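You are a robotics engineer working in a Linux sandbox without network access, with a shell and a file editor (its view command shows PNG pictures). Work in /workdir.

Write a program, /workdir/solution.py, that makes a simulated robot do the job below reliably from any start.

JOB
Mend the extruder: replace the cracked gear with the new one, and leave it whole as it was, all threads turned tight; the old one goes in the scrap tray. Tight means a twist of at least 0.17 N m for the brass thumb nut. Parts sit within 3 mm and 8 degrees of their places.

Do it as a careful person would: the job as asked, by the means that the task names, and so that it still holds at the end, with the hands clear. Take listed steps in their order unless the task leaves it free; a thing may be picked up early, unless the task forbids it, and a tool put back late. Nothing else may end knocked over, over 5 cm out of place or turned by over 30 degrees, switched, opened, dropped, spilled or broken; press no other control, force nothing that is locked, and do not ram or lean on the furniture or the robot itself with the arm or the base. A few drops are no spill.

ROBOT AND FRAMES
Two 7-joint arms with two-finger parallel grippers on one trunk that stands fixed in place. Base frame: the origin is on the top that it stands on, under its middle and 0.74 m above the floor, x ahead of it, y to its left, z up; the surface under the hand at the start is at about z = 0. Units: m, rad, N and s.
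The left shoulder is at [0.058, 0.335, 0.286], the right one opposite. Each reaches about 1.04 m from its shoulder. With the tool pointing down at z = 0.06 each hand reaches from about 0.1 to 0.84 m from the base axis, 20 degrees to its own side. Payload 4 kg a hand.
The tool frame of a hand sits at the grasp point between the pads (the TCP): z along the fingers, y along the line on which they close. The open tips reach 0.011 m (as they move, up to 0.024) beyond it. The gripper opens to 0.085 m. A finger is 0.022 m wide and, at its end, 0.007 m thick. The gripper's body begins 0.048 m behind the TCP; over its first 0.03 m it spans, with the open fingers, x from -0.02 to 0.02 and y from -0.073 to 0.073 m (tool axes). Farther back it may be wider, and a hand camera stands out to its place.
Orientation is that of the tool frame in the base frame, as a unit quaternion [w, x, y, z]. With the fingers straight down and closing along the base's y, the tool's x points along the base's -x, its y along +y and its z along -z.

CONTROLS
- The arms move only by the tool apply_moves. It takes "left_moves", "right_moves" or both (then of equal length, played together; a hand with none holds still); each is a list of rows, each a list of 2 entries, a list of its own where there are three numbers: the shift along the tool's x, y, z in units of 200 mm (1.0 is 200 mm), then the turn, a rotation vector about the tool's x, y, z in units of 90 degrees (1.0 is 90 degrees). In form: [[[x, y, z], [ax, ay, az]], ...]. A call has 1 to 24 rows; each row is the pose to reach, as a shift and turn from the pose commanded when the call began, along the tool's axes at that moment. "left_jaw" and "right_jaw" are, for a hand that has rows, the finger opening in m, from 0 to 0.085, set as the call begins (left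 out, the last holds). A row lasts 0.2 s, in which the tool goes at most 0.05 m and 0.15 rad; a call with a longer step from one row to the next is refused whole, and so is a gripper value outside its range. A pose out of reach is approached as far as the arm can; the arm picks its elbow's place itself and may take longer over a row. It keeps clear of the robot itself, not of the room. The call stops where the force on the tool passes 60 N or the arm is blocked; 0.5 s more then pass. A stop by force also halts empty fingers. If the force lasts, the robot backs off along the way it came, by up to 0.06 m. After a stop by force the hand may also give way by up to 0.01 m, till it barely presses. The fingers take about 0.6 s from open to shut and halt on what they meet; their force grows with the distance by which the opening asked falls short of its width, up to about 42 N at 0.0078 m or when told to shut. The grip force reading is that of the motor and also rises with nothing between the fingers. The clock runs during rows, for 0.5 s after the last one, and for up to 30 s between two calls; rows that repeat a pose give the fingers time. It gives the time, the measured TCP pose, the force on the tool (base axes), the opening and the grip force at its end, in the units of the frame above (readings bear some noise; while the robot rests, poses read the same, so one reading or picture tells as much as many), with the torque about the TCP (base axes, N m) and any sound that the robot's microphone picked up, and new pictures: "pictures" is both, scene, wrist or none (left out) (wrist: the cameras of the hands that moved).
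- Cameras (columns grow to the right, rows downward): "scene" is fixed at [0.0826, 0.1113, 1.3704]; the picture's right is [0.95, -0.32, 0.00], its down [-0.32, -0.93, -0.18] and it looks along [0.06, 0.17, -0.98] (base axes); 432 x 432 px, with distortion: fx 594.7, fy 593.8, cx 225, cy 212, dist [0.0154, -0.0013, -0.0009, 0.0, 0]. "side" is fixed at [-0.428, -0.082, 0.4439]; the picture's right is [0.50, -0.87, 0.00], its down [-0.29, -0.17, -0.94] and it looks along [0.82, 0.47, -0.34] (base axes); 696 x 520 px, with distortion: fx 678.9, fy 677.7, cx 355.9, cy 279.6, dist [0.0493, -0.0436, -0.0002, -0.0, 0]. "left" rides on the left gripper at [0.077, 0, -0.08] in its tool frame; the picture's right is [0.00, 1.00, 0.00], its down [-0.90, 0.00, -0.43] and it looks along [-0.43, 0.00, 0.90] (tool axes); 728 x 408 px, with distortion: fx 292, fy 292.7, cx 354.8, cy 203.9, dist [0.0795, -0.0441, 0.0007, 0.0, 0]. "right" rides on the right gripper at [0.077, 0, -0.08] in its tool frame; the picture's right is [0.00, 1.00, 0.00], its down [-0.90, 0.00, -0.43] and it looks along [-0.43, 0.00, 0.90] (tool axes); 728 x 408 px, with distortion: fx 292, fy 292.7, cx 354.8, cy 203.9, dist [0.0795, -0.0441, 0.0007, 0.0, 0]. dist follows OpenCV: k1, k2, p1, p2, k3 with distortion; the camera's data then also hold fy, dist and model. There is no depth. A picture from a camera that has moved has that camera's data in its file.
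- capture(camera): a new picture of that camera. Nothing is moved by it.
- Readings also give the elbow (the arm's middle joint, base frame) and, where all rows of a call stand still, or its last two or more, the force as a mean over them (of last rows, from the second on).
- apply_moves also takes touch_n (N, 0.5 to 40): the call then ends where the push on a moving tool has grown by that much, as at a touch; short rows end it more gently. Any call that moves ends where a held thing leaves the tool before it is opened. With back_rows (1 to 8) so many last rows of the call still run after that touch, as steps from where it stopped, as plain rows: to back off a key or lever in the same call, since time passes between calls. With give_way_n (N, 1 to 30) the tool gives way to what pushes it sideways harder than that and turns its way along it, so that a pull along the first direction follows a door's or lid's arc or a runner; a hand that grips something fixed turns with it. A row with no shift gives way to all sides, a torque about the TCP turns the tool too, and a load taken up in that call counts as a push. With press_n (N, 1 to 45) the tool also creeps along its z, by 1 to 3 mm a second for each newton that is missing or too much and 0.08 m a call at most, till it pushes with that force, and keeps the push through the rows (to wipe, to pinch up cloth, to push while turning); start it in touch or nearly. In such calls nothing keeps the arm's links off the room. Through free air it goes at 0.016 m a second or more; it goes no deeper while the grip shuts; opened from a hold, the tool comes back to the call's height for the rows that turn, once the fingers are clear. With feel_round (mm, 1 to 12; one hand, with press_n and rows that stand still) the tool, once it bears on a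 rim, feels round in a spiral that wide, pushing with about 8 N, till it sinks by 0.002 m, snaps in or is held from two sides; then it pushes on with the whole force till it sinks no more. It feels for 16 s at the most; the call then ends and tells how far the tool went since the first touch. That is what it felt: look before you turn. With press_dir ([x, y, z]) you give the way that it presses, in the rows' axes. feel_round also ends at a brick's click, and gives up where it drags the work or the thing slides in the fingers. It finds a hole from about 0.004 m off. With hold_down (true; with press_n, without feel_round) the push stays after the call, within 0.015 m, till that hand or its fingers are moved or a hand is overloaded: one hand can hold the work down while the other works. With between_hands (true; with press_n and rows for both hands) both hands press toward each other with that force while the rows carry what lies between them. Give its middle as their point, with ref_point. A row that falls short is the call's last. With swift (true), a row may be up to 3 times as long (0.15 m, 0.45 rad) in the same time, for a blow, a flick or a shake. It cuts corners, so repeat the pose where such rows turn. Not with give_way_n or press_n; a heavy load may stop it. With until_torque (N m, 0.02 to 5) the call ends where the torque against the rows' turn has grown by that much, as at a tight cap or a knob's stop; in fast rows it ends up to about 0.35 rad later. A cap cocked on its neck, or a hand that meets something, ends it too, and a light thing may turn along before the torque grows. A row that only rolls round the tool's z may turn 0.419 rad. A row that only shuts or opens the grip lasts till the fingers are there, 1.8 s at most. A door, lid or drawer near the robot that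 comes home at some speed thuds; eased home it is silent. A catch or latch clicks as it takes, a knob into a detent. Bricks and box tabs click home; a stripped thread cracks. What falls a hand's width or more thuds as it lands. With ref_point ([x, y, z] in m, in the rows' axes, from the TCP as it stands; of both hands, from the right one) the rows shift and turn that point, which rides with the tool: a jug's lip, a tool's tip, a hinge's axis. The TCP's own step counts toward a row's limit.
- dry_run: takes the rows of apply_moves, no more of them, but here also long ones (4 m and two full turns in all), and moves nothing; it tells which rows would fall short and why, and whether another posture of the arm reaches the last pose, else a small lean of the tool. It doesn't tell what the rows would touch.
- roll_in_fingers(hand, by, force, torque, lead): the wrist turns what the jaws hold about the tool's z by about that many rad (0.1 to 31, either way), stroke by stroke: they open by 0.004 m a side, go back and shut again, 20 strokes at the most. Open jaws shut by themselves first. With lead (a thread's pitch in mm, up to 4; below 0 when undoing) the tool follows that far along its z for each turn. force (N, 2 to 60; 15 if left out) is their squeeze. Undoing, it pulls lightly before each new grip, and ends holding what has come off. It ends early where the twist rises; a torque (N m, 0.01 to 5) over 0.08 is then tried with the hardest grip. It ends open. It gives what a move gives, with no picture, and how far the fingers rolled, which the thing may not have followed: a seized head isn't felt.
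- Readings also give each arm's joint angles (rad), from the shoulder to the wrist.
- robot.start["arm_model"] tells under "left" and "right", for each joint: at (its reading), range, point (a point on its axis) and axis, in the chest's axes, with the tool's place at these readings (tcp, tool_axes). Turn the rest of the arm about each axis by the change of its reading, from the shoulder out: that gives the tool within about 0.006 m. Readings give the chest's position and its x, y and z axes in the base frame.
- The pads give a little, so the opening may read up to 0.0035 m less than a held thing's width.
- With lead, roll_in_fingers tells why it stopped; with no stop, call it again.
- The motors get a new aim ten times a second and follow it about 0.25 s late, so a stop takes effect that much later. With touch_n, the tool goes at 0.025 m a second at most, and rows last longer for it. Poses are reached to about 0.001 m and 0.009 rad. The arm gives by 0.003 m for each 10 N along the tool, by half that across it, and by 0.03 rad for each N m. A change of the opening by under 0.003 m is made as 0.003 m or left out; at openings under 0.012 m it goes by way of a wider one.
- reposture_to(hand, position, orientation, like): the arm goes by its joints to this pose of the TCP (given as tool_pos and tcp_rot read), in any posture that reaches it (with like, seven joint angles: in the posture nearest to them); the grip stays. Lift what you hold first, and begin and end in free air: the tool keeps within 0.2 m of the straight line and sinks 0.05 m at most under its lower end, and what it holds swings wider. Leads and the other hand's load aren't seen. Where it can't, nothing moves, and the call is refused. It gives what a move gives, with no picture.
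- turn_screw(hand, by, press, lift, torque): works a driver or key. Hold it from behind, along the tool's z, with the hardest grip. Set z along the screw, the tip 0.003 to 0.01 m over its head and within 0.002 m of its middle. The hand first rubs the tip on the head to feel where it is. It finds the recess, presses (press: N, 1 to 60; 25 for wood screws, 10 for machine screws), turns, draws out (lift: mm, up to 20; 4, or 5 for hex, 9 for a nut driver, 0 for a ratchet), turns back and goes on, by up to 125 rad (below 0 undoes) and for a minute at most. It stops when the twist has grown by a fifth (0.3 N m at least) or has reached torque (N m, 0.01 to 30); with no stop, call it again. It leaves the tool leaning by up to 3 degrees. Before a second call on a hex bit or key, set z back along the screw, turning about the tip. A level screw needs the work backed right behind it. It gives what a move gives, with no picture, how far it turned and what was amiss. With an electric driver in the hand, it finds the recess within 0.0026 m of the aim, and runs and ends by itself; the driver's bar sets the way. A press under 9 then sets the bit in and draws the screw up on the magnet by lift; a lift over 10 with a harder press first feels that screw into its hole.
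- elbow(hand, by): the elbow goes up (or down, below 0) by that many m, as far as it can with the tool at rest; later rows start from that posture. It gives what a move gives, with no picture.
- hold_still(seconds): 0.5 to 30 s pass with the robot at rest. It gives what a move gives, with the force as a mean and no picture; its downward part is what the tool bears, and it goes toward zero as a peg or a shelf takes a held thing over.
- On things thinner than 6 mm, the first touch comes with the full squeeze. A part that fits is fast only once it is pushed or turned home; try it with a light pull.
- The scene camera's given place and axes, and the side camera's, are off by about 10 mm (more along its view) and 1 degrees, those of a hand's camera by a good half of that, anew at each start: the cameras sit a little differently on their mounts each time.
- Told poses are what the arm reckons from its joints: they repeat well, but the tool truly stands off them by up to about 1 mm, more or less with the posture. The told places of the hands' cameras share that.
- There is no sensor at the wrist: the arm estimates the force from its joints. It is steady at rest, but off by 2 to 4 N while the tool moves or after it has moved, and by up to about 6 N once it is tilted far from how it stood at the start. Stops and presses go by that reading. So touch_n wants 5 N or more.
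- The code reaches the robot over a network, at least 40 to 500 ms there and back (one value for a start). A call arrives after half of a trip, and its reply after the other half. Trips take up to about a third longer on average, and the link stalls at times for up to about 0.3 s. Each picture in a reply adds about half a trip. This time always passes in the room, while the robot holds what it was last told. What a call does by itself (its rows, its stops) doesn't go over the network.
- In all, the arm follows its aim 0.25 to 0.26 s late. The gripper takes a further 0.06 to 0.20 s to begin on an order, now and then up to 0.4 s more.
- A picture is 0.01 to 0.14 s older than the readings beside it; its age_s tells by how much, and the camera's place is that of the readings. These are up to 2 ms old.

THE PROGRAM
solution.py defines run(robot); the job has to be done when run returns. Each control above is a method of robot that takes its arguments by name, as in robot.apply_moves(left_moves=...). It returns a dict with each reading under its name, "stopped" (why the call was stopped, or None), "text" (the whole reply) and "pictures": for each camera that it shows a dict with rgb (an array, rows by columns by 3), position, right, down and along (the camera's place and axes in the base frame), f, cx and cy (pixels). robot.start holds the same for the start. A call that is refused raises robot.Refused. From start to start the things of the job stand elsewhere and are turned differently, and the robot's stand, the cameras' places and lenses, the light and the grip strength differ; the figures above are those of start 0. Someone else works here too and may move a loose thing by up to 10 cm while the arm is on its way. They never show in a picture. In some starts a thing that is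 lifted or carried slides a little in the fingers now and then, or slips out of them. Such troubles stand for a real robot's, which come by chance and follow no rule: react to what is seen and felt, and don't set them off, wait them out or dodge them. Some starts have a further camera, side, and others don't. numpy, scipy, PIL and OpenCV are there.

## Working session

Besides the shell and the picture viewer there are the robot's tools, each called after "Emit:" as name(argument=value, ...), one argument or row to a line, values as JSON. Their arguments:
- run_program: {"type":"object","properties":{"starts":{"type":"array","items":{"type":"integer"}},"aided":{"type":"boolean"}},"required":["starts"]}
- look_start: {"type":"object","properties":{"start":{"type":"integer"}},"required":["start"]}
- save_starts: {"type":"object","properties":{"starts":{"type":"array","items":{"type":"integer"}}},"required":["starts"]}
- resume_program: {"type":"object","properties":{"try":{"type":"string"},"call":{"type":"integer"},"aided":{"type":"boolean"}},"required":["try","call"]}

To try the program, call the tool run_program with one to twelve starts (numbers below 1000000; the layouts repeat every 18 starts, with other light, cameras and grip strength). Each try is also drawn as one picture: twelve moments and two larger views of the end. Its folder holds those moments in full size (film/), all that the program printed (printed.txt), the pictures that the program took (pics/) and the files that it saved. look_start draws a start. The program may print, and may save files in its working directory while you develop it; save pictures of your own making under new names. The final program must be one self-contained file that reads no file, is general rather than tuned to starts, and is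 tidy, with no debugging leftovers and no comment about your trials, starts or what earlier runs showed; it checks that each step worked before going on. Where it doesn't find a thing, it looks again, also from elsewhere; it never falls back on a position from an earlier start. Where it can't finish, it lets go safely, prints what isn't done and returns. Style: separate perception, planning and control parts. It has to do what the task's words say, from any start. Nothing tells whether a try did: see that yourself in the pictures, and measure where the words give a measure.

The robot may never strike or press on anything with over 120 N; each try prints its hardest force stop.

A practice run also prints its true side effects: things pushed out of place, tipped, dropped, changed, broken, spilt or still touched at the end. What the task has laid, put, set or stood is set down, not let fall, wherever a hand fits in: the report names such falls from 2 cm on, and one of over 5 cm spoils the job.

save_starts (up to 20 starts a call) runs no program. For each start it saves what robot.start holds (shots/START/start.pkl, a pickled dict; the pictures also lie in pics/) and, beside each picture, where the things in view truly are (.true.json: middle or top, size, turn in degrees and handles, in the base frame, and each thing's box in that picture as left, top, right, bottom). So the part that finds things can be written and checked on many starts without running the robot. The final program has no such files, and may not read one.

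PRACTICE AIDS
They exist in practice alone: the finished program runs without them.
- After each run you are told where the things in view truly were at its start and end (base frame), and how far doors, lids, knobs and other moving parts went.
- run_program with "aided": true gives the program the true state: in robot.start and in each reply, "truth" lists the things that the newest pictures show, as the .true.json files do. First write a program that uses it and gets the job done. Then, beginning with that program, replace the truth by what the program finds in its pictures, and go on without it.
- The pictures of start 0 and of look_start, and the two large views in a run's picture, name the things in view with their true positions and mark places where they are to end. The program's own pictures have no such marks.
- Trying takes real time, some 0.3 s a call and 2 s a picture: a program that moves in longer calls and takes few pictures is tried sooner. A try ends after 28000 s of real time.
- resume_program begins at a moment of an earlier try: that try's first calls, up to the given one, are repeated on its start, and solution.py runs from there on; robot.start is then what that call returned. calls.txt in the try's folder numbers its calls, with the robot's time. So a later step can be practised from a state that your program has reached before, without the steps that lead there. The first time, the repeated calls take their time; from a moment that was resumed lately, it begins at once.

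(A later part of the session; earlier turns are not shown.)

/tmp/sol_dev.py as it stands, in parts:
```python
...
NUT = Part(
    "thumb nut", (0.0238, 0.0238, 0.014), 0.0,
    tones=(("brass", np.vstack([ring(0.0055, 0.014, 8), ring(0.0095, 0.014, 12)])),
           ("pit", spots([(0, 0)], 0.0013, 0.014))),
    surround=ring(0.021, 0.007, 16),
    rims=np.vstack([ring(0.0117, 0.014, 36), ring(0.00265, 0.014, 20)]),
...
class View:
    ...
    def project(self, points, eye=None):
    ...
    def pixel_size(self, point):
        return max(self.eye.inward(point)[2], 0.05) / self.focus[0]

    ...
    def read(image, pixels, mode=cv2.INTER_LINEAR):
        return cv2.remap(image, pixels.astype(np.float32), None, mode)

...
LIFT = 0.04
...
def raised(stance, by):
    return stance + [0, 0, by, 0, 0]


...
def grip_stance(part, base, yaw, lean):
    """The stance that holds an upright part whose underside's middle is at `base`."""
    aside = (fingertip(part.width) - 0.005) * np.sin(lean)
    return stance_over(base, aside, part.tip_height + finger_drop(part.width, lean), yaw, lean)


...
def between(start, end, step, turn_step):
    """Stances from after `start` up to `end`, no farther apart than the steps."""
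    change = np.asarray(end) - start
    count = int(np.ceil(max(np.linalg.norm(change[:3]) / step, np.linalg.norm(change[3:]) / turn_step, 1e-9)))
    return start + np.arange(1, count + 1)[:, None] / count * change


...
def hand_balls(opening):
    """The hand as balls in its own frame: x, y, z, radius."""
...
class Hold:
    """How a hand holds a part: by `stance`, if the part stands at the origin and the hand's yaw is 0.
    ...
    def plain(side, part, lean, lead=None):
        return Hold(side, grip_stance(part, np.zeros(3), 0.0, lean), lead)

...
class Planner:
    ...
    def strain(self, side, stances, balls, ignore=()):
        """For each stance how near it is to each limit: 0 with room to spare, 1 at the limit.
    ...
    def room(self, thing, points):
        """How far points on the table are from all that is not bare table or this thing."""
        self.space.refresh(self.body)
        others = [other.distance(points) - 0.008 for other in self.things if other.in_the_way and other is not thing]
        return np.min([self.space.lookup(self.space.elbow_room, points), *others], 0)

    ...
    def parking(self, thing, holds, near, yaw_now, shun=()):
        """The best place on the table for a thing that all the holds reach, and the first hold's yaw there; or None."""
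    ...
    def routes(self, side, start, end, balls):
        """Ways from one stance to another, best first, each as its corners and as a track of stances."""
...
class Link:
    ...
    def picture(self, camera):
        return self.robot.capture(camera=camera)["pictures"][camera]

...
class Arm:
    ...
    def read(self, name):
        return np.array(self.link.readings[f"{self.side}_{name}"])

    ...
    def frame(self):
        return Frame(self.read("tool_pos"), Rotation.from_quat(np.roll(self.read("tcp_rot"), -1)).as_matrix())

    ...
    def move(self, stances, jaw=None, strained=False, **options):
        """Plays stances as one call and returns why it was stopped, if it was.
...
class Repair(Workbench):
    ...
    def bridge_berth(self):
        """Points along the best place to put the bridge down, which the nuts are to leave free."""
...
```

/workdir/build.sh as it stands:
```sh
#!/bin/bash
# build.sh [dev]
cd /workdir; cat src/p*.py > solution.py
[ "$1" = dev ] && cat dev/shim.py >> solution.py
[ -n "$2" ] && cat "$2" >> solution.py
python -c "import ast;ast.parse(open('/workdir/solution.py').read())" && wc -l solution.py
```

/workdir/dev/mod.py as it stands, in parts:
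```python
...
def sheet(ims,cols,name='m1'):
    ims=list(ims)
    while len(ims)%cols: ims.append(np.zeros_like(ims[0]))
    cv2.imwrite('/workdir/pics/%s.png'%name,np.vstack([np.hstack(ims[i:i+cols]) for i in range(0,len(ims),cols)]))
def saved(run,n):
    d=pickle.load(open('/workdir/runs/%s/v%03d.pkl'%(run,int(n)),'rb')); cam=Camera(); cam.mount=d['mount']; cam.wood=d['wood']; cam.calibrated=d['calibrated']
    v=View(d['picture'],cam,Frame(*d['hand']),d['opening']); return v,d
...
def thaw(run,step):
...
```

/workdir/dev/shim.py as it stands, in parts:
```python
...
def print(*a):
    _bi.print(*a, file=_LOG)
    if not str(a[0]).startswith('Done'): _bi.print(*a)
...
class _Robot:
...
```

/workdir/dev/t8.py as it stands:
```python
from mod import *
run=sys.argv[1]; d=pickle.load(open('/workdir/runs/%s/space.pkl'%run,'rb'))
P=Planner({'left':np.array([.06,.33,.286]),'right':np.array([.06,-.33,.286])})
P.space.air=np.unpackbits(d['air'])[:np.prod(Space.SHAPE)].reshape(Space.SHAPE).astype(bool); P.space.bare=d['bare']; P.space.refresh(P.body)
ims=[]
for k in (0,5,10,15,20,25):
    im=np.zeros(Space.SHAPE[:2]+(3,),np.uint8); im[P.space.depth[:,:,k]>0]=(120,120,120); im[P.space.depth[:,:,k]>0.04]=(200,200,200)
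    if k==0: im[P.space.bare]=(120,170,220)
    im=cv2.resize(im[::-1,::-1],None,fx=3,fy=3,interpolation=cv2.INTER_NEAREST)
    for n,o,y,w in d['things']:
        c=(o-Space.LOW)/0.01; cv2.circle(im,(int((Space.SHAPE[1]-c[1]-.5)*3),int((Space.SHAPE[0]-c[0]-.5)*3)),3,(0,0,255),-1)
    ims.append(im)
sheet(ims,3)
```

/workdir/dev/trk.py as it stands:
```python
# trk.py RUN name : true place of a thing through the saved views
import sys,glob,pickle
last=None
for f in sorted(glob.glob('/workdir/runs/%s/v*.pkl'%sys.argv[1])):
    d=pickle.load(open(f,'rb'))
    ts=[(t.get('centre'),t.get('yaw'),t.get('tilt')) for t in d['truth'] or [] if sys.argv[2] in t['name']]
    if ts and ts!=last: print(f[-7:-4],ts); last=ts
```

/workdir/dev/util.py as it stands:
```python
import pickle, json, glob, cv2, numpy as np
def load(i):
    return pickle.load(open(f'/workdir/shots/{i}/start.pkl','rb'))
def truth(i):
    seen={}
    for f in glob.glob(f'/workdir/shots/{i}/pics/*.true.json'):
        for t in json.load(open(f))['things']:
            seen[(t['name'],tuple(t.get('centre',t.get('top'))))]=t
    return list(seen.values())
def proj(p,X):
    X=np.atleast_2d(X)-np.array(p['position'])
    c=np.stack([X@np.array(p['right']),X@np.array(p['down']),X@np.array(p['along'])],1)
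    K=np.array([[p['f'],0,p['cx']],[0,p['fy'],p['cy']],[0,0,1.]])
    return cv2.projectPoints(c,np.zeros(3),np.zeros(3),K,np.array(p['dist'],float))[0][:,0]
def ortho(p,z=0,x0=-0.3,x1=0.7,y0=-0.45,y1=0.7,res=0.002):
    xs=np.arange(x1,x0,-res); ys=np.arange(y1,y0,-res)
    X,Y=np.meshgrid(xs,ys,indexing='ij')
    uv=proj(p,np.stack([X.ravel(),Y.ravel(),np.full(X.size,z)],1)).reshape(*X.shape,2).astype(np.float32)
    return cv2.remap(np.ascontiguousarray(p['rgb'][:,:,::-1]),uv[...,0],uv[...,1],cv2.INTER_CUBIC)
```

```bash
cd /workdir && for r in 8 10 17 7; do echo == $r; grep posture runs/027_start$r/log.txt | head -12 | cut -c1-170; done
```

```text
== 8
#37 dry try_out<reach_nut<take_off | right hand would fall short: row 18, 19, 20, 21 (row 18: the arm would meet the other arm; short by 0.0 m and 0.052 rad; no clear pos
   posture cracked gear 0.67 [166, 171, 176] [0.3882 0.4576 0.017 ] tilt 4 low 1.9 ERR [ 0.2 -0.4 -0. ] yaw 1.9 (true tilt 0)
   posture cracked gear 0.34 [203, 207, 211] [0.3992 0.3071 0.0125] tilt 2 low -1.4 ERR [ 0.2  1.1 -0.5] yaw -0.0 (true tilt 0)
   posture cracked gear 0.42 [215, 218, 222] [0.1641 0.1718 0.033 ] tilt 63 low 2.8 ERR [-234.9 -134.2   20. ] yaw -5.8 (true tilt 0)
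   posture cracked gear 0.31 [229, 233, 236] [0.3986 0.3066 0.0145] tilt 2 low 0.6 ERR [-0.4  0.6  1.5] yaw -1.9 (true tilt 0)
   posture cracked gear 0.34 [243, 246, 250] [0.4514 0.2622 0.0255] tilt 40 low -2.1 ERR [ 52.4 -43.8  12.5] yaw -19.0 (true tilt 0)
   posture cracked gear 0.26 [266, 269, 274] [0.739  0.2022 0.036 ] tilt 66 low 5.7 ERR [ 340.  -103.8   23. ] yaw 5.7 (true tilt 0)
   posture cracked gear 0.42 [282, 285, 288] [0.7602 0.3918 0.027 ] tilt 37 low 0.2 ERR [361.2  85.8  14. ] yaw 24.8 (true tilt 0)
   posture cracked gear 0.36 [294, 297, 300] [0.399 0.306 0.013] tilt 3 low -1.3 ERR [0. 0. 0.] yaw -2.0 (true tilt 0)
   posture cracked gear 0.33 [306, 309, 312] [0.3979 0.3059 0.015 ] tilt 4 low 0.1 ERR [-1.1 -0.1  2. ] yaw 0.1 (true tilt 0)
   posture cracked gear 0.39 [315, 318, 322] [0.2314 0.0751 0.036 ] tilt 40 low 8.4 ERR [-167.6 -230.9   23. ] yaw -28.3 (true tilt 0)
   posture cracked gear 0.34 [328, 331, 335] [0.2898 0.1666 0.036 ] tilt 108 low 11.1 ERR [-109.2 -139.4   23. ] yaw 14.2 (true tilt 0)
== 10
#37 dry try_out<reach_nut<take_off | right hand would fall short: row 19, 20, 21, 22 (row 19: the arm would meet the other arm; short by 0.0 m and 0.07 rad; no clear post
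   posture cracked gear 0.50 [201, 204, 208] [0.4726 0.3381 0.013 ] tilt 174 low -0.7 ERR [-0.4  2.1  0. ] yaw -0.2 (true tilt 180)
   posture cracked gear 0.51 [232, 235, 239] [0.1174 0.3628 0.025 ] tilt 36 low -1.5 ERR [-10.6  -1.2  11. ] yaw -0.2 (true tilt 143)
   posture cracked gear 0.50 [245, 249, 252] [0.118 0.362 0.026] tilt 36 low -0.7 ERR [-10.  -2.  12.] yaw 1.8 (true tilt 143)
   posture cracked gear 0.51 [258, 261, 265] [0.118  0.3611 0.027 ] tilt 33 low 1.2 ERR [-10.   -2.9  13. ] yaw 1.8 (true tilt 143)
   posture cracked gear 0.51 [271, 275, 278] [0.1186 0.362  0.027 ] tilt 36 low 0.5 ERR [-9.4 -2.  13. ] yaw -0.3 (true tilt 143)
   posture cracked gear 0.49 [284, 287, 291] [0.1176 0.3615 0.026 ] tilt 37 low -0.9 ERR [-10.4  -2.5  12. ] yaw 0.6 (true tilt 143)
   posture cracked gear 0.50 [297, 301, 304] [0.1181 0.3619 0.027 ] tilt 36 low 0.5 ERR [-9.9 -2.1 13. ] yaw -0.2 (true tilt 143)
   posture cracked gear 0.51 [310, 313, 317] [0.1184 0.362  0.027 ] tilt 36 low 0.5 ERR [-9.6 -2.  13. ] yaw 0.3 (true tilt 143)
   posture cracked gear 0.50 [324, 329, 333] [0.1173 0.3615 0.0265] tilt 35 low 0.2 ERR [-10.7  -2.5  12.5] yaw 0.6 (true tilt 143)
   posture cracked gear 0.50 [339, 342, 346] [0.1173 0.3619 0.025 ] tilt 36 low -1.5 ERR [-10.7  -2.1  11. ] yaw 1.7 (true tilt 143)
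   posture cracked gear 0.50 [353, 357, 361] [0.1185 0.3616 0.027 ] tilt 36 low 0.5 ERR [-9.5 -2.4 13. ] yaw -0.2 (true tilt 143)
== 17
#110 dry travel<set_down<lay_aside | right hand would fall short: row 15, 16 (row 15: joint 4, 6 at its end (1 is at the shoulder); short by 0.034 m and 0.0 rad; another 
   posture thumb nut 0.36 [130, 133, 137] [0.1784 0.1244 0.0275] tilt 77 low 15.4 ERR [169.4   9.4  20.5] yaw 0.0 (true tilt 0)
   posture thumb nut 0.34 [140, 143, 147] [0.2661 0.0628 0.029 ] tilt 102 low 16.1 ERR [257.1 -52.2  22. ] yaw 0.0 (true tilt 0)
   posture thumb nut 0.54 [153, 159, 164] [0.1468 0.4099 0.008 ] tilt 19 low -0.9 ERR [-1.2  1.9  1. ] yaw 0.0 (true tilt 0)
   posture thumb nut 0.30 [184, 188, 192] [-0.0513  0.2051  0.011 ] tilt 103 low -2.0 ERR [-26.3  29.1   4. ] yaw -0.0 (true tilt 0)
   posture thumb nut 0.50 [195, 199, 203] [0.0583 0.2309 0.033 ] tilt 124 low 19.3 ERR [83.3 54.9 26. ] yaw 0.0 (true tilt 0)
#204 dry travel<approach<pinch | right hand would fall short: row 12, 13, 14, 15, 16, 17, 18, 19, 20, 21, 22, 23 (row 12: the arm would meet the other arm; short by 0.002
#205 dry travel<approach<pinch | right hand would fall short: row 13, 14, 15 (row 13: the arm would meet the other arm; short by 0.006 m and 0.157 rad; another posture of
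#206 dry travel<approach<pinch | right hand would fall short: row 14, 15, 16, 17, 18, 19, 20, 21, 22, 23 (row 14: the arm would meet the other arm; short by 0.0 m and 0.2
#207 dry travel<approach<pinch | right hand would fall short: row 14, 15, 16, 17, 18, 19, 20, 21, 22, 23, 24 (row 14: the arm would meet the other arm; short by 0.0 m and
   posture thumb nut 0.54 [223, 227, 230] [0.0488 0.2375 0.013 ] tilt 133 low -0.4 ERR [73.8 61.5  6. ] yaw -0.0 (true tilt 0)
   posture thumb nut 0.42 [242, 245, 250] [0.0436 0.1491 0.059 ] tilt 76 low 46.8 ERR [34.6 34.1 52. ] yaw -0.0 (true tilt 0)
== 7
   posture thumb nut 0.16 [184, 187, 191] [0.1312 0.1744 0.031 ] tilt 16 low 22.4 ERR [-75.8 -74.6  24. ] yaw -0.0 (true tilt 0)
   posture thumb nut 0.80 [197, 200, 205] [0.2542 0.1391 0.008 ] tilt 177 low 0.4 ERR [ 1.2 -0.9  1. ] yaw -0.0 (true tilt 180)
   posture thumb nut 0.83 [236, 239, 243] [0.2223 0.1315 0.009 ] tilt 8 low 1.1 ERR [ 0.3 -1.5  2. ] yaw 0.0 (true tilt 0)
   posture cracked gear 0.56 [283, 287, 292] [0.1129 0.1913 0.053 ] tilt 140 low 37.5 ERR [-1.1  0.3  1. ] yaw 0.7 (true tilt 143)
   posture cracked gear 0.36 [310, 313, 317] [ 0.2677 -0.1309  0.015 ] tilt 141 low 0.4 ERR [-0.3 -0.9  1. ] yaw 2.7 (true tilt 143)
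   posture cracked gear 0.40 [323, 326, 329] [ 0.3112 -0.1672  0.027 ] tilt 46 low -1.7 ERR [ 43.2 -37.2  13. ] yaw 6.9 (true tilt 143)
   posture cracked gear 0.44 [333, 337, 341] [0.0803 0.0836 0.0325] tilt 74 low 2.8 ERR [-187.7  213.6   18.5] yaw 4.5 (true tilt 143)
   posture cracked gear 0.36 [352, 355, 358] [0.1627 0.2088 0.0285] tilt 36 low 1.9 ERR [-105.3  338.8   14.5] yaw 17.3 (true tilt 143)
   posture cracked gear 0.41 [361, 364, 367] [0.1538 0.2016 0.029 ] tilt 40 low 1.5 ERR [-114.2  331.6   15. ] yaw -2.2 (true tilt 143)
   posture cracked gear 0.45 [375, 378, 383] [0.0389 0.1688 0.058 ] tilt 66 low 27.7 ERR [-229.1  298.8   44. ] yaw -3.9 (true tilt 143)
   posture cracked gear 0.44 [395, 399, 403] [0.0409 0.1692 0.0575] tilt 73 low 27.4 ERR [-227.1  299.2   43.5] yaw 18.9 (true tilt 143)
   posture cracked gear 0.44 [418, 422, 425] [0.0409 0.1677 0.059 ] tilt 72 low 29.1 ERR [-227.1  297.7   45. ] yaw 9.8 (true tilt 143)
```

```bash
cd /workdir && cat > dev/t20.py <<'E'
from mod import *
def crop(view,c,radius,size=230):
    h=int(radius*1.7/view.pixel_size(c))+4; k=size/(2*h); c=view.project(c)
    M=np.float32([[k,0,size/2-k*c[0]],[0,k,size/2-k*c[1]]]); return cv2.warpAffine(np.clip(view.rgb,0,255).astype(np.uint8)[:,:,::-1],M,(size,size),flags=cv2.INTER_CUBIC)
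if __name__=='__main__':
  ims=[]
  for run,ns in (('8',[166,171,176]),('8',[203,207,211]),('10',[201,204,208]),('10',[232,235,239]),('7',[283,287,292]),('7',[310,313,317])):
    for n in ns:
        v,d=saved('027_start'+run,n); t=[t for t in d['truth'] if t['name']=='cracked gear'][0]
        ims.append(crop(v,np.array(t['centre']),0.028))
  import re
  for l in open('/workdir/runs/027_start17/log.txt'):
    m=re.match(r'   posture cracked gear \S+ \[(.*?)\]',l)
    if m:
        for n in eval(m[1]):
            v,d=saved('027_start17',n); t=[t for t in d['truth'] if t['name']=='cracked gear'][0]; print(t)
            ims.append(crop(v,np.array(t['centre']),0.028))
        break
  sheet(ims,6)
E
cd dev && python t20.py
```

```text
{'name': 'cracked gear', 'centre': [0.678, 0.212, 0.013], 'size': [0.056, 0.056, 0.026], 'yaw': -126.0, 'tilt': 0, 'foot_top_z': [0.0, 0.026]}
{'name': 'cracked gear', 'centre': [0.678, 0.212, 0.013], 'size': [0.056, 0.056, 0.026], 'yaw': -126.0, 'tilt': 0, 'foot_top_z': [0.0, 0.026]}
{'name': 'cracked gear', 'centre': [0.678, 0.212, 0.013], 'size': [0.056, 0.056, 0.026], 'yaw': -126.0, 'tilt': 0, 'foot_top_z': [0.0, 0.026]}
```

View /workdir/pics/m1.png

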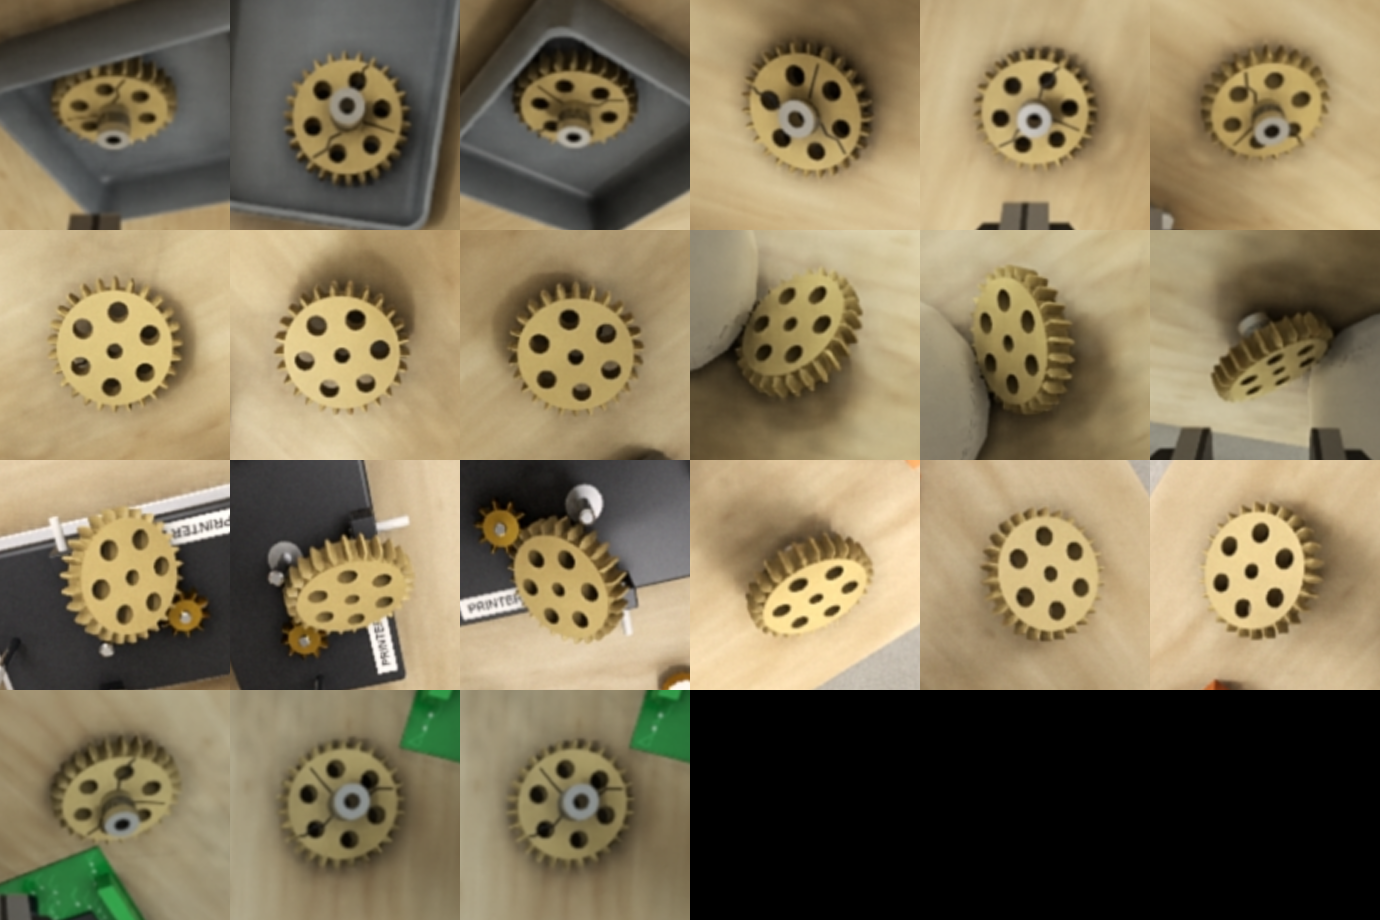

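```bash
cd /workdir && python dev/lg.py 027_start17 66 76 | cut -c1-200; python dev/lg.py 027_start17 104 182 | cut -c1-220; python dev/trk.py 027_start17 nut | head -20; python dev/trk.py 027_start17 leaflet; cd dev; python t8.py 027_start17
```

```text
#66 t147.9 r unscrew<take_off<take_nut_off n5 p[0.1718 0.2329 0.1172] y8.9 l-0.4 o0.0244 g44 F[0.8, 0.2, -2.5] q7 -1.11 e0.03
#67 t149.4 r go<unscrew<take_off n1 p[0.1738 0.233 0.1371] y8.7 l-0.2 o0.0244 g43 F[0.1, -0.1, -0.4] q7 -1.11 e0.02
#69 t153.3 r go<travel<set_down n11 p[0.0084 0.1142 0.067 ] y66.1 l0.4 o0.0244 g43 F[1.2, -0.9, -1.1] q7 -0.58 e-0.02
#70 t156.0 r descend<set_down<lay_aside n10 p[0.0092 0.1138 0.0277] y66.6 l0.4 o0.0244 g44 F[0.2, 0.9, 0.1] q7 -0.58 e-0.02 STOP row 10: touch
#71 t157.0 r descend<set_down<lay_aside n2 p[0.0093 0.1139 0.0277] y66.6 l0.4 o0.0244 g44 F[0.3, 1.0, -0.2] q7 -0.58 e-0.02 STOP row 2: touch
#72 t158.0 r set_jaw<release<set_down n1 j0.0354 p[0.0092 0.1139 0.0276] y66.6 l0.4 o0.0353 g0 F[0.3, 1.3, -0.7] q7 -0.58 e-0.02
#73 t159.0 r go<set_down<lay_aside n2 p[0.0096 0.1147 0.0981] y66.6 l0.3 o0.0353 g0 F[-1.3, 1.1, -1.7] q7 -0.57 e-0.02
 search thumb nut reach 0.02 score 1.00 [0.009 0.1152 0. ]
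 locate thumb nut 0.71 [0.009 0.1151 0. ] ERR [ 0. 0.1 -0. ] yaw -0.0 
=== step 2 begins after call 74
#76 t161.5 r go<travel<reach_nut n3 j0.035 p[0.0861 0.1613 0.1286] y89.0 l0.4 o0.0353 g0 F[0.1, 0.6, -1.0] q7 -0.08 e-0.04
 stroke lean 0 from -9 to 187
#104 t255.6 r play<swing<wind n12 j0.035 p[0.0862 0.161 0.1039] y-9.1 l-0.1 o0.0349 g0 F[2.8, 1.1, 0.0] q7 -1.20 e0.11
#105 t259.8 r play<wind<unscrew n14 j0.0 p[0.087 0.1608 0.1072] y-172.7 l-0.3 o0.0244 g44 F[-0.7, -0.5, -3.2] q7 1.01 e-0.20
 take_measured thumb nut 0.57 moved [0.7 0.1 0. ] in hand [-0.3 0. 27.5] ERR [ 0.1 -0.1 -0.3] yaw -0.0 
#107 t261.1 r ease_up<unscrew<take_off n2 {'touch_n': 13} p[0.0867 0.1609 0.1164] y-172.8 l-0.3 o0.0244 g44 F[0.3, 0.2, -2.0] q7 1.02 e-0.20
#108 t262.9 r unscrew<take_off<take_nut_off n5 p[0.0864 0.161 0.1174] y88.9 l0.2 o0.0244 g43 F[0.4, -0.6, -0.6] q7 0.07 e0.00
#109 t263.7 r go<unscrew<take_off n1 p[0.0869 0.1606 0.1372] y89.0 l0.2 o0.0244 g44 F[-0.4, 0.7, -2.6] q7 0.07 e0.00
#110 dry travel<set_down<lay_aside | right hand would fall short: row 15, 16 (row 15: joint 4, 6 at its end (1 is at the shoulder); short by 0.034 m and 0.0 rad; another posture of the arm reaches the
 TROUBLE Blocked the right hand has no way there
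#112 t269.4 r go<travel<set_down n14 p[0.3301 0.0521 0.3392] y75.0 l-0.1 o0.0244 g44 F[-0.2, 0.4, 0.8] q7 0.43 e0.02
#113 t273.3 r go<travel<set_down n14 p[0.515 0.1166 0.117 ] y74.2 l-7.6 o0.0244 g43 F[1.5, -2.0, 2.4] q7 0.70 e0.02 STOP row 14: the force on the tool passed its limit at 60 N (the readings are from a
 TROUBLE Blocked the right hand was held up (stopped in row 14 (right hand): the force on the tool passed its limit at 60 N (the readings are from after the stop); the commanded pose is now the measur
#115 t277.6 r go<travel<set_down n13 p[0.3068 0.1847 0.3395] y74.2 l-7.7 o0.0244 g44 F[1.7, 0.8, -1.0] q7 0.25 e0.01
#116 t281.0 r go<travel<set_down n10 p[0.2693 0.2367 0.2034] y99.7 l-0.5 o0.0244 g44 F[0.6, 0.0, 1.6] q7 0.58 e0.01
#118 t282.7 r go<travel<set_down n5 p[0.2702 0.2364 0.2232] y98.5 l-23.9 o0.0244 g44 F[3.0, 2.0, -1.1] q7 0.74 e-0.01
INJECT thumb nut [0.2702 0.2364 0.2232] [-7. 24. 0.]
#119 t284.2 r go<travel<set_down n1 j0.030400000000000003 p[0.2699 0.2362 0.2237] y98.3 l-23.9 o0.0300 g0 F[2.6, 1.6, -0.4] q7 0.74 e-0.01 ['heard: thud']
#120 t285.4 r go<travel<set_down n1 j0.0 p[0.2699 0.2362 0.2236] y98.3 l-23.9 o0.0000 g34 F[2.6, 1.7, -0.3] q7 0.74 e-0.01
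#121 t287.2 r go<travel<set_down n6 p[0.269 0.237 0.2036] y99.7 l-0.6 o0.0000 g34 F[0.4, -0.1, -1.7] q7 0.58 e0.01
#122 t288.1 r go<travel<set_down n1 j0.0 p[0.2692 0.2371 0.2034] y99.7 l-0.7 o0.0000 g34 F[0.5, -0.1, -1.7] q7 0.58 e0.01
 TROUBLE Dropped the thumb nut slipped out of the fingers
#123 t288.9 r set_jaw<empty_hands<recover n1 j0.0 p[0.2692 0.2372 0.2036] y99.7 l-0.7 o0.0000 g34 F[0.5, -0.1, -1.7] q7 0.58 e0.01
#124 t290.3 r ease_up<empty_hands<recover n4 {'touch_n': 13} p[0.2692 0.2371 0.2234] y99.7 l-0.7 o0.0000 g34 F[-0.4, 0.0, -2.2] q7 0.58 e0.01
#126 t293.1 r go<travel<travel_to_any n8 p[0.2838 0.2318 0.2 ] y160.0 l0.4 o0.0000 g34 F[-0.2, 0.7, -0.5] q7 1.54 e-0.02
 search thumb nut reach 0.25 score 0.14 [0.2583 0.0607 0. ]
 search thumb nut reach 0.11 score 0.63 [0.2017 0.1359 0.038 ]
#129 t296.2 r go<travel<travel_to_any n3 p[0.1986 0.1865 0.1442] y177.9 l-0.0 o0.0000 g34 F[0.8, 0.7, 0.4] q7 1.68 e-0.04
#132 t300.4 r go<travel<travel_to_any n14 p[0.1547 0.1552 0.1449] y72.9 l-0.4 o0.0000 g34 F[1.0, 0.1, -0.2] q7 0.07 e0.04
#135 t304.1 r go<travel<travel_to_any n12 p[0.1637 0.2003 0.1448] y-16.8 l-0.1 o0.0000 g34 F[0.0, -1.2, -0.6] q7 -1.29 e0.10
#136 t305.6 elbow tuck_elbow<go<travel n0 {'hand': 'right', 'by': 0.3} p[0.1637 0.2005 0.1449] y-16.8 l-0.1 o0.0000 g34 F[1.6, 0.2, -0.1] q7 -1.45 e0.06
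 posture thumb nut 0.36 [130, 133, 137] [0.1784 0.1244 0.0275] tilt 77 low 15.4 ERR [169.4 9.4 20.5] yaw 0.0 
#139 t314.4 r go<travel<travel_to_any n4 p[0.1478 0.1393 0.1307] y-11.5 l-30.0 o0.0000 g34 F[1.4, 0.6, -1.9] q7 -2.03 e0.05
#142 t315.8 r go<travel<travel_to_any n1 p[0.1477 0.1393 0.1293] y-11.5 l-30.1 o0.0000 g34 F[1.7, 0.3, -1.3] q7 -2.03 e0.05
#145 t318.9 r go<travel<travel_to_any n9 p[0.1635 0.126 0.1797] y-33.9 l-30.0 o0.0000 g34 F[0.7, -0.4, -0.2] q7 -2.15 e0.06
#146 t321.1 r go<travel<travel_to_any n8 p[0.218 0.1821 0.1306] y-71.3 l-30.0 o0.0000 g34 F[-0.4, 0.6, -0.7] q7 -2.48 e0.05
 posture thumb nut 0.34 [140, 143, 147] [0.2661 0.0628 0.029 ] tilt 102 low 16.1 ERR [257.1 -52.2 22. ] yaw 0.0 
#149 t327.0 r go<travel<travel_to_any n6 p[0.2251 0.2684 0.2002] y-35.6 l-0.0 o0.0000 g35 F[0.8, 0.4, -0.6] q7 -1.82 e0.03
 search thumb nut reach 0.25 score 1.00 [0.1467 0.4075 0. ]
 search thumb nut reach 0.11 score 0.80 [0.0681 0.2202 0.038 ]
#152 t329.6 r go<travel<travel_to_any n5 p[0.1936 0.3464 0.1294] y-51.7 l29.8 o0.0000 g34 F[1.3, -1.1, 0.4] q7 -1.73 e-0.00
#155 t333.4 r go<travel<travel_to_any n12 p[0.1508 0.2396 0.1796] y-16.0 l15.5 o0.0000 g34 F[-0.2, -0.5, 0.3] q7 -1.44 e-0.01
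#156 t336.2 r go<travel<travel_to_any n11 p[0.1499 0.2401 0.1802] y62.2 l-15.7 o0.0000 g34 F[1.0, -0.3, -0.9] q7 -0.57 e-0.03
#157 t339.1 r go<travel<travel_to_any n11 p[0.1677 0.2825 0.1295] y97.8 l-29.8 o0.0000 g35 F[1.5, 1.1, -1.1] q7 0.11 e-0.09
#158 t340.5 elbow tuck_elbow<go<travel n0 {'hand': 'right', 'by': 0.3} p[0.1679 0.2825 0.13 ] y97.7 l-30.0 o0.0000 g34 F[1.3, 1.3, -1.0] q7 0.32 e-0.07
#160 t342.4 elbow tuck_elbow<travel<travel_to_any n0 {'hand': 'right', 'by': 0.3} p[0.1679 0.2824 0.1299] y97.7 l-30.0 o0.0000 g34 F[0.8, 0.1, 0.2] q7 0.61 e-0.04
#162 t345.3 r go<travel<travel_to_any n6 p[0.2482 0.3288 0.1302] y143.1 l-30.2 o0.0000 g34 F[-0.3, -0.4, -1.6] q7 1.38 e-0.09
#163 t346.8 elbow tuck_elbow<go<travel n0 {'hand': 'right', 'by': 0.3} p[0.2482 0.3283 0.1303] y143.1 l-30.2 o0.0000 g34 F[0.3, -1.3, -1.9] q7 1.54 e-0.04
 posture thumb nut 0.54 [153, 159, 164] [0.1468 0.4099 0.008 ] tilt 19 low -0.9 ERR [-1.2 1.9 1. ] yaw 0.0 
#166 t353.9 r go<travel<approach n11 j0.035 p[0.2147 0.3182 0.0999] y75.8 l-5.6 o0.0349 g0 F[1.3, -0.3, -0.3] q7 0.15 e0.04
#167 t357.5 r go<travel<approach n11 j0.035 p[0.1746 0.3073 0.0989] y-6.4 l23.9 o0.0349 g0 F[1.0, -0.7, 0.0] q7 -1.06 e0.04
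#168 t360.9 r go<travel<approach n10 j0.035 p[0.1559 0.3988 0.1005] y-50.9 l39.8 o0.0349 g0 F[1.4, -1.2, -1.5] q7 -1.41 e0.04
#169 t364.5 r descend<close_on<pinch n15 p[0.1553 0.3987 0.0292] y-51.0 l40.3 o0.0349 g0 F[0.6, -0.7, 1.7] q7 -1.27 e0.04
#170 t366.4 r set_jaw<close_on<pinch n1 j0.0 p[0.1556 0.3997 0.0306] y-51.0 l40.3 o0.0244 g44 F[1.0, -2.5, 3.8] q7 -1.28 e0.04
#171 t370.1 r ease_up<pinch<recover n15 {'touch_n': 13} p[0.1547 0.3995 0.0995] y-51.0 l40.3 o0.0244 g44 F[1.1, 0.3, -1.7] q7 -1.39 e0.05
#173 t373.3 r go<travel<set_down n8 p[0.1434 0.2783 0.1292] y-35.0 l20.8 o0.0244 g44 F[0.1, -0.1, -1.8] q7 -1.41 e0.07
#174 t375.6 r go<travel<set_down n8 p[-0.0254 0.1729 0.073 ] y-35.0 l21.2 o0.0244 g44 F[-1.5, 1.5, 0.4] q7 -1.33 e0.06
#175 t378.2 r descend<set_down<lay_aside n10 p[-0.0264 0.1742 0.0348] y-35.0 l20.8 o0.0244 g44 F[-0.4, -0.7, 3.7] q7 -1.23 e0.05 STOP row 10: touch
#176 t379.3 r descend<set_down<lay_aside n3 p[-0.0264 0.1742 0.0347] y-34.9 l20.8 o0.0244 g44 F[-0.3, -0.6, 2.8] q7 -1.24 e0.05 STOP row 3: touch
#177 t380.3 r set_jaw<release<set_down n1 j0.0354 p[-0.0264 0.1742 0.0346] y-34.4 l20.8 o0.0349 g0 F[-0.9, -0.2, 2.0] q7 -1.23 e0.05
#178 t381.3 r go<set_down<lay_aside n2 p[-0.0254 0.174 0.1038] y-34.7 l20.6 o0.0353 g0 F[0.5, 1.7, -0.3] q7 -1.44 e0.06
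#180 t383.4 r go<travel<travel_to_any n4 p[0.0048 0.1236 0.1999] y-5.0 l10.3 o0.0349 g0 F[0.6, 0.7, -1.9] q7 -1.32 e0.06
 search thumb nut reach 0.25 score 0.80 [-0.0341 0.2341 0. ]
 search thumb nut reach 0.11 score 0.80 [0.0403 0.2064 0.038 ]
010 [([0.173, 0.232, 0.078], -141.0, 0), ([0.087, 0.16, 0.078], -141.0, 0)]
064 [([0.174, 0.232, 0.086], 51.0, 1), ([0.087, 0.16, 0.078], -141.0, 0)]
074 [([0.009, 0.115, 0.007], 11.0, 0), ([0.087, 0.16, 0.078], -141.0, 0)]
004 [([0.009, 0.115, 0.007], 11.0, 0), ([0.275, 0.276, 0.007], 42.0, 0)]
106 [([0.009, 0.115, 0.007], 11.0, 0), ([0.087, 0.161, 0.087], 41.0, 0)]
062 [([0.009, 0.115, 0.007], 11.0, 0), ([0.275, 0.276, 0.007], 42.0, 0)]
127 [([0.009, 0.115, 0.007], 11.0, 0), ([0.148, 0.408, 0.007], 7.0, 0)]
270 [([0.009, 0.115, 0.007], 11.0, 0), ([0.275, 0.276, 0.007], 42.0, 0)]
130 [([0.009, 0.115, 0.007], 11.0, 0), ([0.148, 0.408, 0.007], 7.0, 0)]
302 [([0.009, 0.115, 0.007], 11.0, 0), ([0.275, 0.276, 0.007], 42.0, 0)]
133 [([0.009, 0.115, 0.007], 11.0, 0), ([0.148, 0.408, 0.007], 7.0, 0)]
332 [([0.009, 0.115, 0.007], 11.0, 0), ([0.275, 0.276, 0.007], 42.0, 0)]
137 [([0.009, 0.115, 0.007], 11.0, 0), ([0.148, 0.408, 0.007], 7.0, 0)]
371 [([0.009, 0.115, 0.007], 11.0, 0), ([0.275, 0.276, 0.007], 42.0, 0)]
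140 [([0.009, 0.115, 0.007], 11.0, 0), ([0.148, 0.408, 0.007], 7.0, 0)]
400 [([0.009, 0.115, 0.007], 11.0, 0), ([0.275, 0.276, 0.007], 42.0, 0)]
143 [([0.009, 0.115, 0.007], 11.0, 0), ([0.148, 0.408, 0.007], 7.0, 0)]
435 [([0.009, 0.115, 0.007], 11.0, 0), ([0.275, 0.276, 0.007], 42.0, 0)]
147 [([0.009, 0.115, 0.007], 11.0, 0), ([0.148, 0.408, 0.007], 7.0, 0)]
471 [([0.009, 0.115, 0.007], 11.0, 0), ([0.275, 0.276, 0.007], 42.0, 0)]
010 [([0.297, 0.098, 0.133], -145.0, 0)]
004 [([0.383, 0.008, 0.133], -169.0, 0)]
106 [([0.297, 0.098, 0.133], -145.0, 0)]
062 [([0.383, 0.008, 0.133], -169.0, 0)]
095 [([0.383, 0.008, 0.133], -170.0, 0)]
127 [([0.297, 0.099, 0.133], -144.0, 0)]
270 [([0.383, 0.008, 0.133], -170.0, 0)]
130 [([0.297, 0.099, 0.133], -144.0, 0)]
302 [([0.383, 0.008, 0.133], -170.0, 0)]
133 [([0.297, 0.099, 0.133], -144.0, 0)]
332 [([0.383, 0.008, 0.133], -170.0, 0)]
137 [([0.297, 0.099, 0.133], -144.0, 0)]
371 [([0.383, 0.008, 0.133], -170.0, 0)]
140 [([0.297, 0.099, 0.133], -144.0, 0)]
400 [([0.383, 0.008, 0.133], -170.0, 0)]
143 [([0.297, 0.099, 0.133], -144.0, 0)]
435 [([0.383, 0.008, 0.133], -170.0, 0)]
147 [([0.297, 0.099, 0.133], -144.0, 0)]
471 [([0.383, 0.008, 0.133], -170.0, 0)]
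150 [([0.297, 0.099, 0.133], -144.0, 0)]
500 [([0.383, 0.008, 0.133], -170.0, 0)]
153 [([0.297, 0.099, 0.133], -144.0, 0)]
531 [([0.383, 0.008, 0.133], -170.0, 0)]
159 [([0.297, 0.099, 0.133], -144.0, 0)]
394 [([0.298, 0.096, 0.133], -144.0, 0)]
414 [([0.301, 0.091, 0.133], -143.0, 0)]
435 [([0.307, 0.088, 0.133], -142.0, 0)]
457 [([0.308, 0.086, 0.133], -142.0, 0)]
521 [([0.377, 0.024, 0.133], -165.0, 0)]
543 [([0.378, 0.018, 0.133], -166.0, 0)]
651 [([0.383, 0.009, 0.133], -169.0, 0)]
```

View /workdir/pics/m1.png

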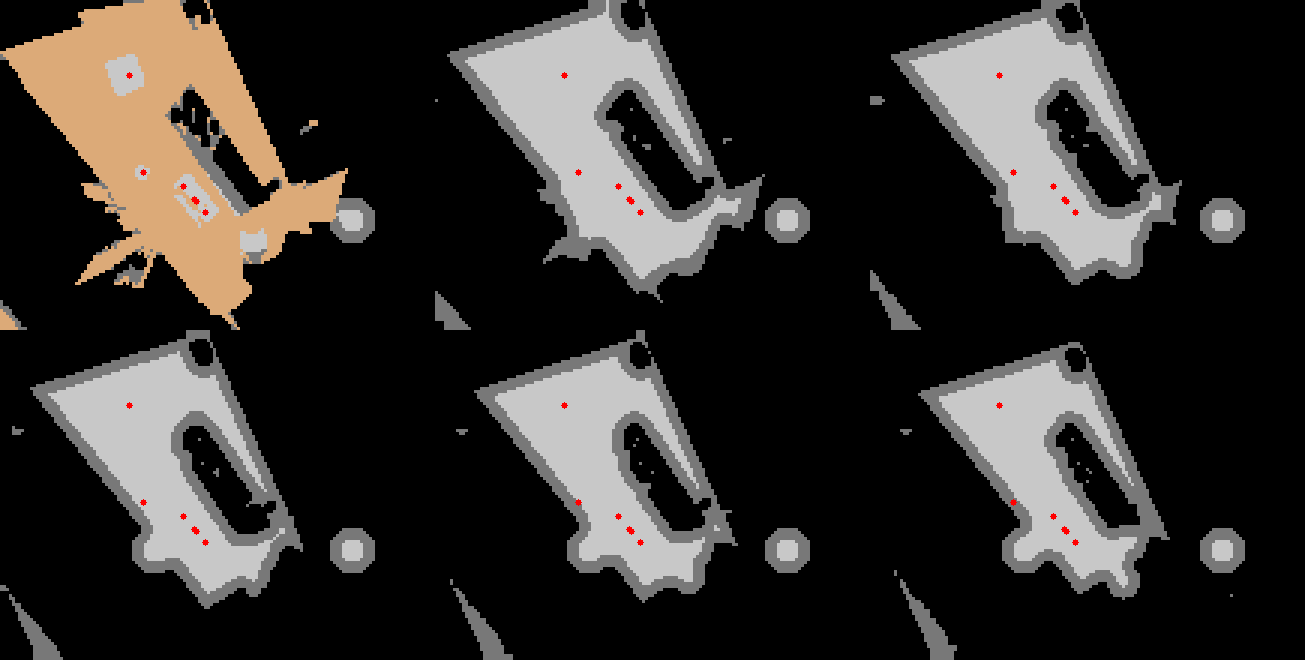

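View /workdir/shots/17/pics/000_scene.png

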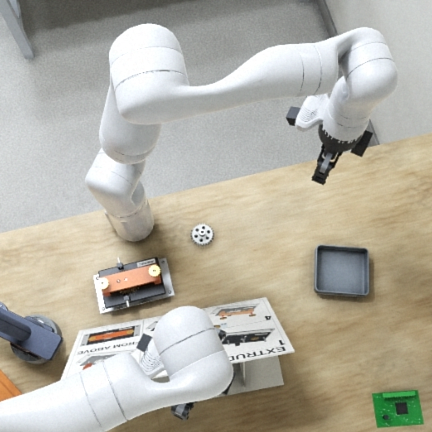

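```bash
cd /workdir && grep -E "^#11[0-3] " runs/027_start17/log.txt; python - <<'E'
import sys; sys.path.insert(0,'/workdir/dev')
from mod import *
v,d=saved('027_start17',106); print([t for t in d['truth'] if t['name']=='leaflet'])
r=thaw('027_start17',2); P=r.planner; P.limbs={s:[] for s in P.shoulders}
berth=r.bridge_berth(); print(berth)
nut=r.nuts[1]; nut.in_the_way=False; tried=list(berth)
for k in range(5):
    f,y=P.parking(nut,[Hold.plain('right',NUT,0.0)],r.extruder.frame.origin,1.55,tried); tried.append(f.origin)
    st=grip_stance(NUT,f.origin,y,0.0); print(st,P.strain('right',st,hand_balls(.035)),P.room(nut,f.origin[None]))
    if k==1:
        route,track=P.routes('right',np.r_[0.0869,0.1606,0.1372,1.55,0],raised(st,LIFT),hand_balls(.024))[0]; print(np.array(route))
        print(np.c_[track,P.strain('right',track,hand_balls(.024))][-14:])
E
```

```text
#110 dry travel<set_down<lay_aside | right hand would fall short: row 15, 16 (row 15: joint 4, 6 at its end (1 is at the shoulder); short by 0.034 m and 0.0 rad; another posture of the arm reaches the last pose)
#112 t269.4 r go<travel<set_down n14  p[0.3301 0.0521 0.3392] y75.0 l-0.1 o0.0244 g44 F[-0.2, 0.4, 0.8] q7 0.43 e0.02  
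#113 t273.3 r go<travel<set_down n14  p[0.515  0.1166 0.117 ] y74.2 l-7.6 o0.0244 g43 F[1.5, -2.0, 2.4] q7 0.70 e0.02 STOP row 14: the force on the tool passed its limit at 60 N (the readings are from after the stop) 
[{'name': 'leaflet', 'centre': [0.297, 0.098, 0.133], 'size': [0.42, 0.193, 0.265], 'yaw': -145.0, 'tilt': 0, 'foot_top_z': [0.0, 0.265]}]
[array([0.338 , 0.3094, 0.    ]), array([0.2897, 0.2964, 0.    ]), array([0.2414, 0.2835, 0.    ])]
[0.5497 0.1364 0.0279 1.5465 0.    ] [0.     0.3295 0.     0.     0.3511] [0.0739]
[0.5097 0.0964 0.0279 1.2825 0.    ] [0.     0.     0.     0.     0.8031] [0.0623]
[[0.0869 0.1606 0.34   1.55   0.    ]
 [0.3654 0.0374 0.34   1.2825 0.    ]
 [0.5097 0.0964 0.34   1.2825 0.    ]
 [0.5097 0.0964 0.0679 1.2825 0.    ]]
[[0.4685 0.0796 0.34   1.2825 0.     0.     0.4212 0.     0.     0.    ]
 [0.4891 0.088  0.34   1.2825 0.     0.     0.7397 0.     0.     0.    ]
 [0.5097 0.0964 0.34   1.2825 0.     0.     1.0629 0.     0.     0.    ]
 [0.5097 0.0964 0.3153 1.2825 0.     0.     0.8411 0.     0.     0.    ]
 [0.5097 0.0964 0.2905 1.2825 0.     0.     0.6314 0.     0.     0.2396]
 [0.5097 0.0964 0.2658 1.2825 0.     0.     0.4345 0.     0.     0.4969]
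 [0.5097 0.0964 0.2411 1.2825 0.     0.     0.2509 0.     0.     0.663 ]
 [0.5097 0.0964 0.2163 1.2825 0.     0.     0.0813 0.     0.     0.7223]
 [0.5097 0.0964 0.1916 1.2825 0.     0.     0.     0.     0.     0.7865]
 [0.5097 0.0964 0.1668 1.2825 0.     0.     0.     0.     0.     0.8048]
 [0.5097 0.0964 0.1421 1.2825 0.     0.     0.     0.     0.     0.8048]
 [0.5097 0.0964 0.1174 1.2825 0.     0.     0.     0.     0.     0.8043]
 [0.5097 0.0964 0.0926 1.2825 0.     0.     0.     0.     0.     0.8048]
 [0.5097 0.0964 0.0679 1.2825 0.     0.     0.     0.     0.     0.8031]]
[0.2697 0.2364 0.0279 1.7399 0.    ] [0.     0.     0.     0.     0.8078] [0.0329]
[0.0497 0.0964 0.0279 1.857  0.    ] [0.8981 0.     0.     0.5003 0.263 ] [0.0248]Traceback (most recent call last):
  File "<stdin>", line 8, in <module>
TypeError: cannot unpack non-iterable NoneType object
```

```bash
cd /workdir && cat > /tmp/p.py <<'E'
def run(robot):
    robot.start.setdefault('arm_model', {s: dict(point=[[0.06, y, -0.128]]) for s, y in (('left', .33), ('right', -.33))})
    robot=_Robot(robot); r=Repair(robot); arm=r.arms['right']
    here=arm.stance; st=[]
    for c in np.array([[0.3654,0.0374,0.34,1.2825,0],[0.5097,0.0964,0.34,1.2825,0],[0.5097,0.0964,0.0679,1.2825,0]]):
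        st+=[*between(here,c,0.04,0.14),c]; here=c
    for part in [st[:8]]+[[s] for s in st[8:]]:
        s=arm.move(part)
        _bi.print(arm.stance,arm.read('elbow'),arm.read('joint angles'),arm.read('force'),s)
        if s: break
    r.link.picture('scene'); r.link.picture('side')
E
./build.sh dev /tmp/p.py
```

```text
2496 solution.py
```

Emit:
resume_program(
  try="027_start17",
  call=112,
  aided=true,
)

```text
start 17: the program crashed; ended at 277 s after 7 calls; force stops 0; side effects: ex nut1 is still touched; extruder leaflet is still touched; picture: runs/028_start17/film.png
truly, at the start (base frame, m): gear middle [0.218, 0.37, 0.013], turned -134.0 degrees; idler bridge middle [0.13, 0.196, 0.055], turned -141.0 degrees; brass thumb nut middle [0.173, 0.232, 0.078], turned -141.0 degrees; brass thumb nut middle [0.087, 0.16, 0.078], turned -141.0 degrees; cracked gear middle [0.124, 0.191, 0.052], turned -141.0 degrees; tray top [0.543, 0.424, 0.004], turned -159.0 degrees; leaflet middle [0.297, 0.098, 0.133], turned -145.0 degrees; scrap tray middle [0.543, 0.424, 0.015], turned -159.0 degrees
truly, at the end (base frame, m): gear middle [0.218, 0.37, 0.013], turned -134.0 degrees; idler bridge middle [0.13, 0.196, 0.055], turned -141.0 degrees; brass thumb nut middle [0.009, 0.115, 0.007], turned 11.0 degrees; brass thumb nut middle [0.512, 0.103, 0.101], turned -72.0 degrees; cracked gear middle [0.124, 0.191, 0.052], turned -141.0 degrees; tray top [0.543, 0.424, 0.004], turned -159.0 degrees; leaflet middle [0.297, 0.098, 0.133], turned -145.0 degrees; circuit board middle [0.762, 0.198, 0.007], turned -151.0 degrees; scrap tray middle [0.543, 0.424, 0.015], turned -159.0 degrees
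[ 0.5096  0.0974  0.3031  1.287  -0.0052] [ 0.272  -0.1079  0.5741] [ 0.826  0.813  0.218  0.642 -0.157  1.689  0.592] [ 1.4  1.1 -1. ] None
[ 0.5097  0.0962  0.2627  1.287  -0.    ] [ 0.2672 -0.1041  0.5741] [ 0.846  0.812  0.255  0.778 -0.185  1.569  0.616] [ 0.6 -0.4  0.4] None
[0.5095 0.0959 0.2221 1.277  0.0016] [ 0.268  -0.1001  0.5699] [ 0.853  0.824  0.248  0.885 -0.182  1.454  0.616] [ 1.1 -0.6 -0.6] None
[0.5104 0.0962 0.1861 1.277  0.0016] [ 0.2718 -0.0961  0.5642] [ 0.853  0.845  0.237  0.958 -0.182  1.358  0.621] [-0.7  0.4 -2.4] None
[0.5086 0.0964 0.1445 1.287  0.0044] [ 0.2769 -0.0889  0.554 ] [ 0.855  0.876  0.223  1.033 -0.18   1.255  0.634] [ 0.4 -0.5 -1. ] None
[ 0.5118  0.1027  0.1217  1.2899 -0.0364] [ 0.2829 -0.09    0.5498] [ 0.84   0.888  0.201  1.082 -0.197  1.159  0.651] [-2.7  0.8 19.9] None
(6) REFUSED apply_moves row 1 steps farther than a row can; nothing moved
(6) TROUBLE Blocked apply_moves was refused: row 1 steps farther than a row can; nothing moved
Traceback (most recent call last):
  File "solution.py", line 1211, in act
    self.readings = getattr(self.robot, control)(**arguments)
                    ~~~~~~~~~~~~~~~~~~~~~~~~~~~~^^^^^^^^^^^^^
  File "solution.py", line 2360, in call
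    try: r = fn(**k)
             ~~^^^^^
Refused: row 1 steps farther than a row can; nothing moved

The above exception was the direct cause of the following exception:

Traceback (most recent call last):
  File "solution.py", line 2493, in run
    s=arm.move(part)
  File "solution.py", line 1307, in move
    stopped = self.link.act("apply_moves", **options)
  File "solution.py", line 1213, in act
    raise Blocked(f"{control} was refused: {refusal}") from refusal
<run_path>.Blocked: apply_moves was refused: row 1 steps farther than a row can; nothing moved
```

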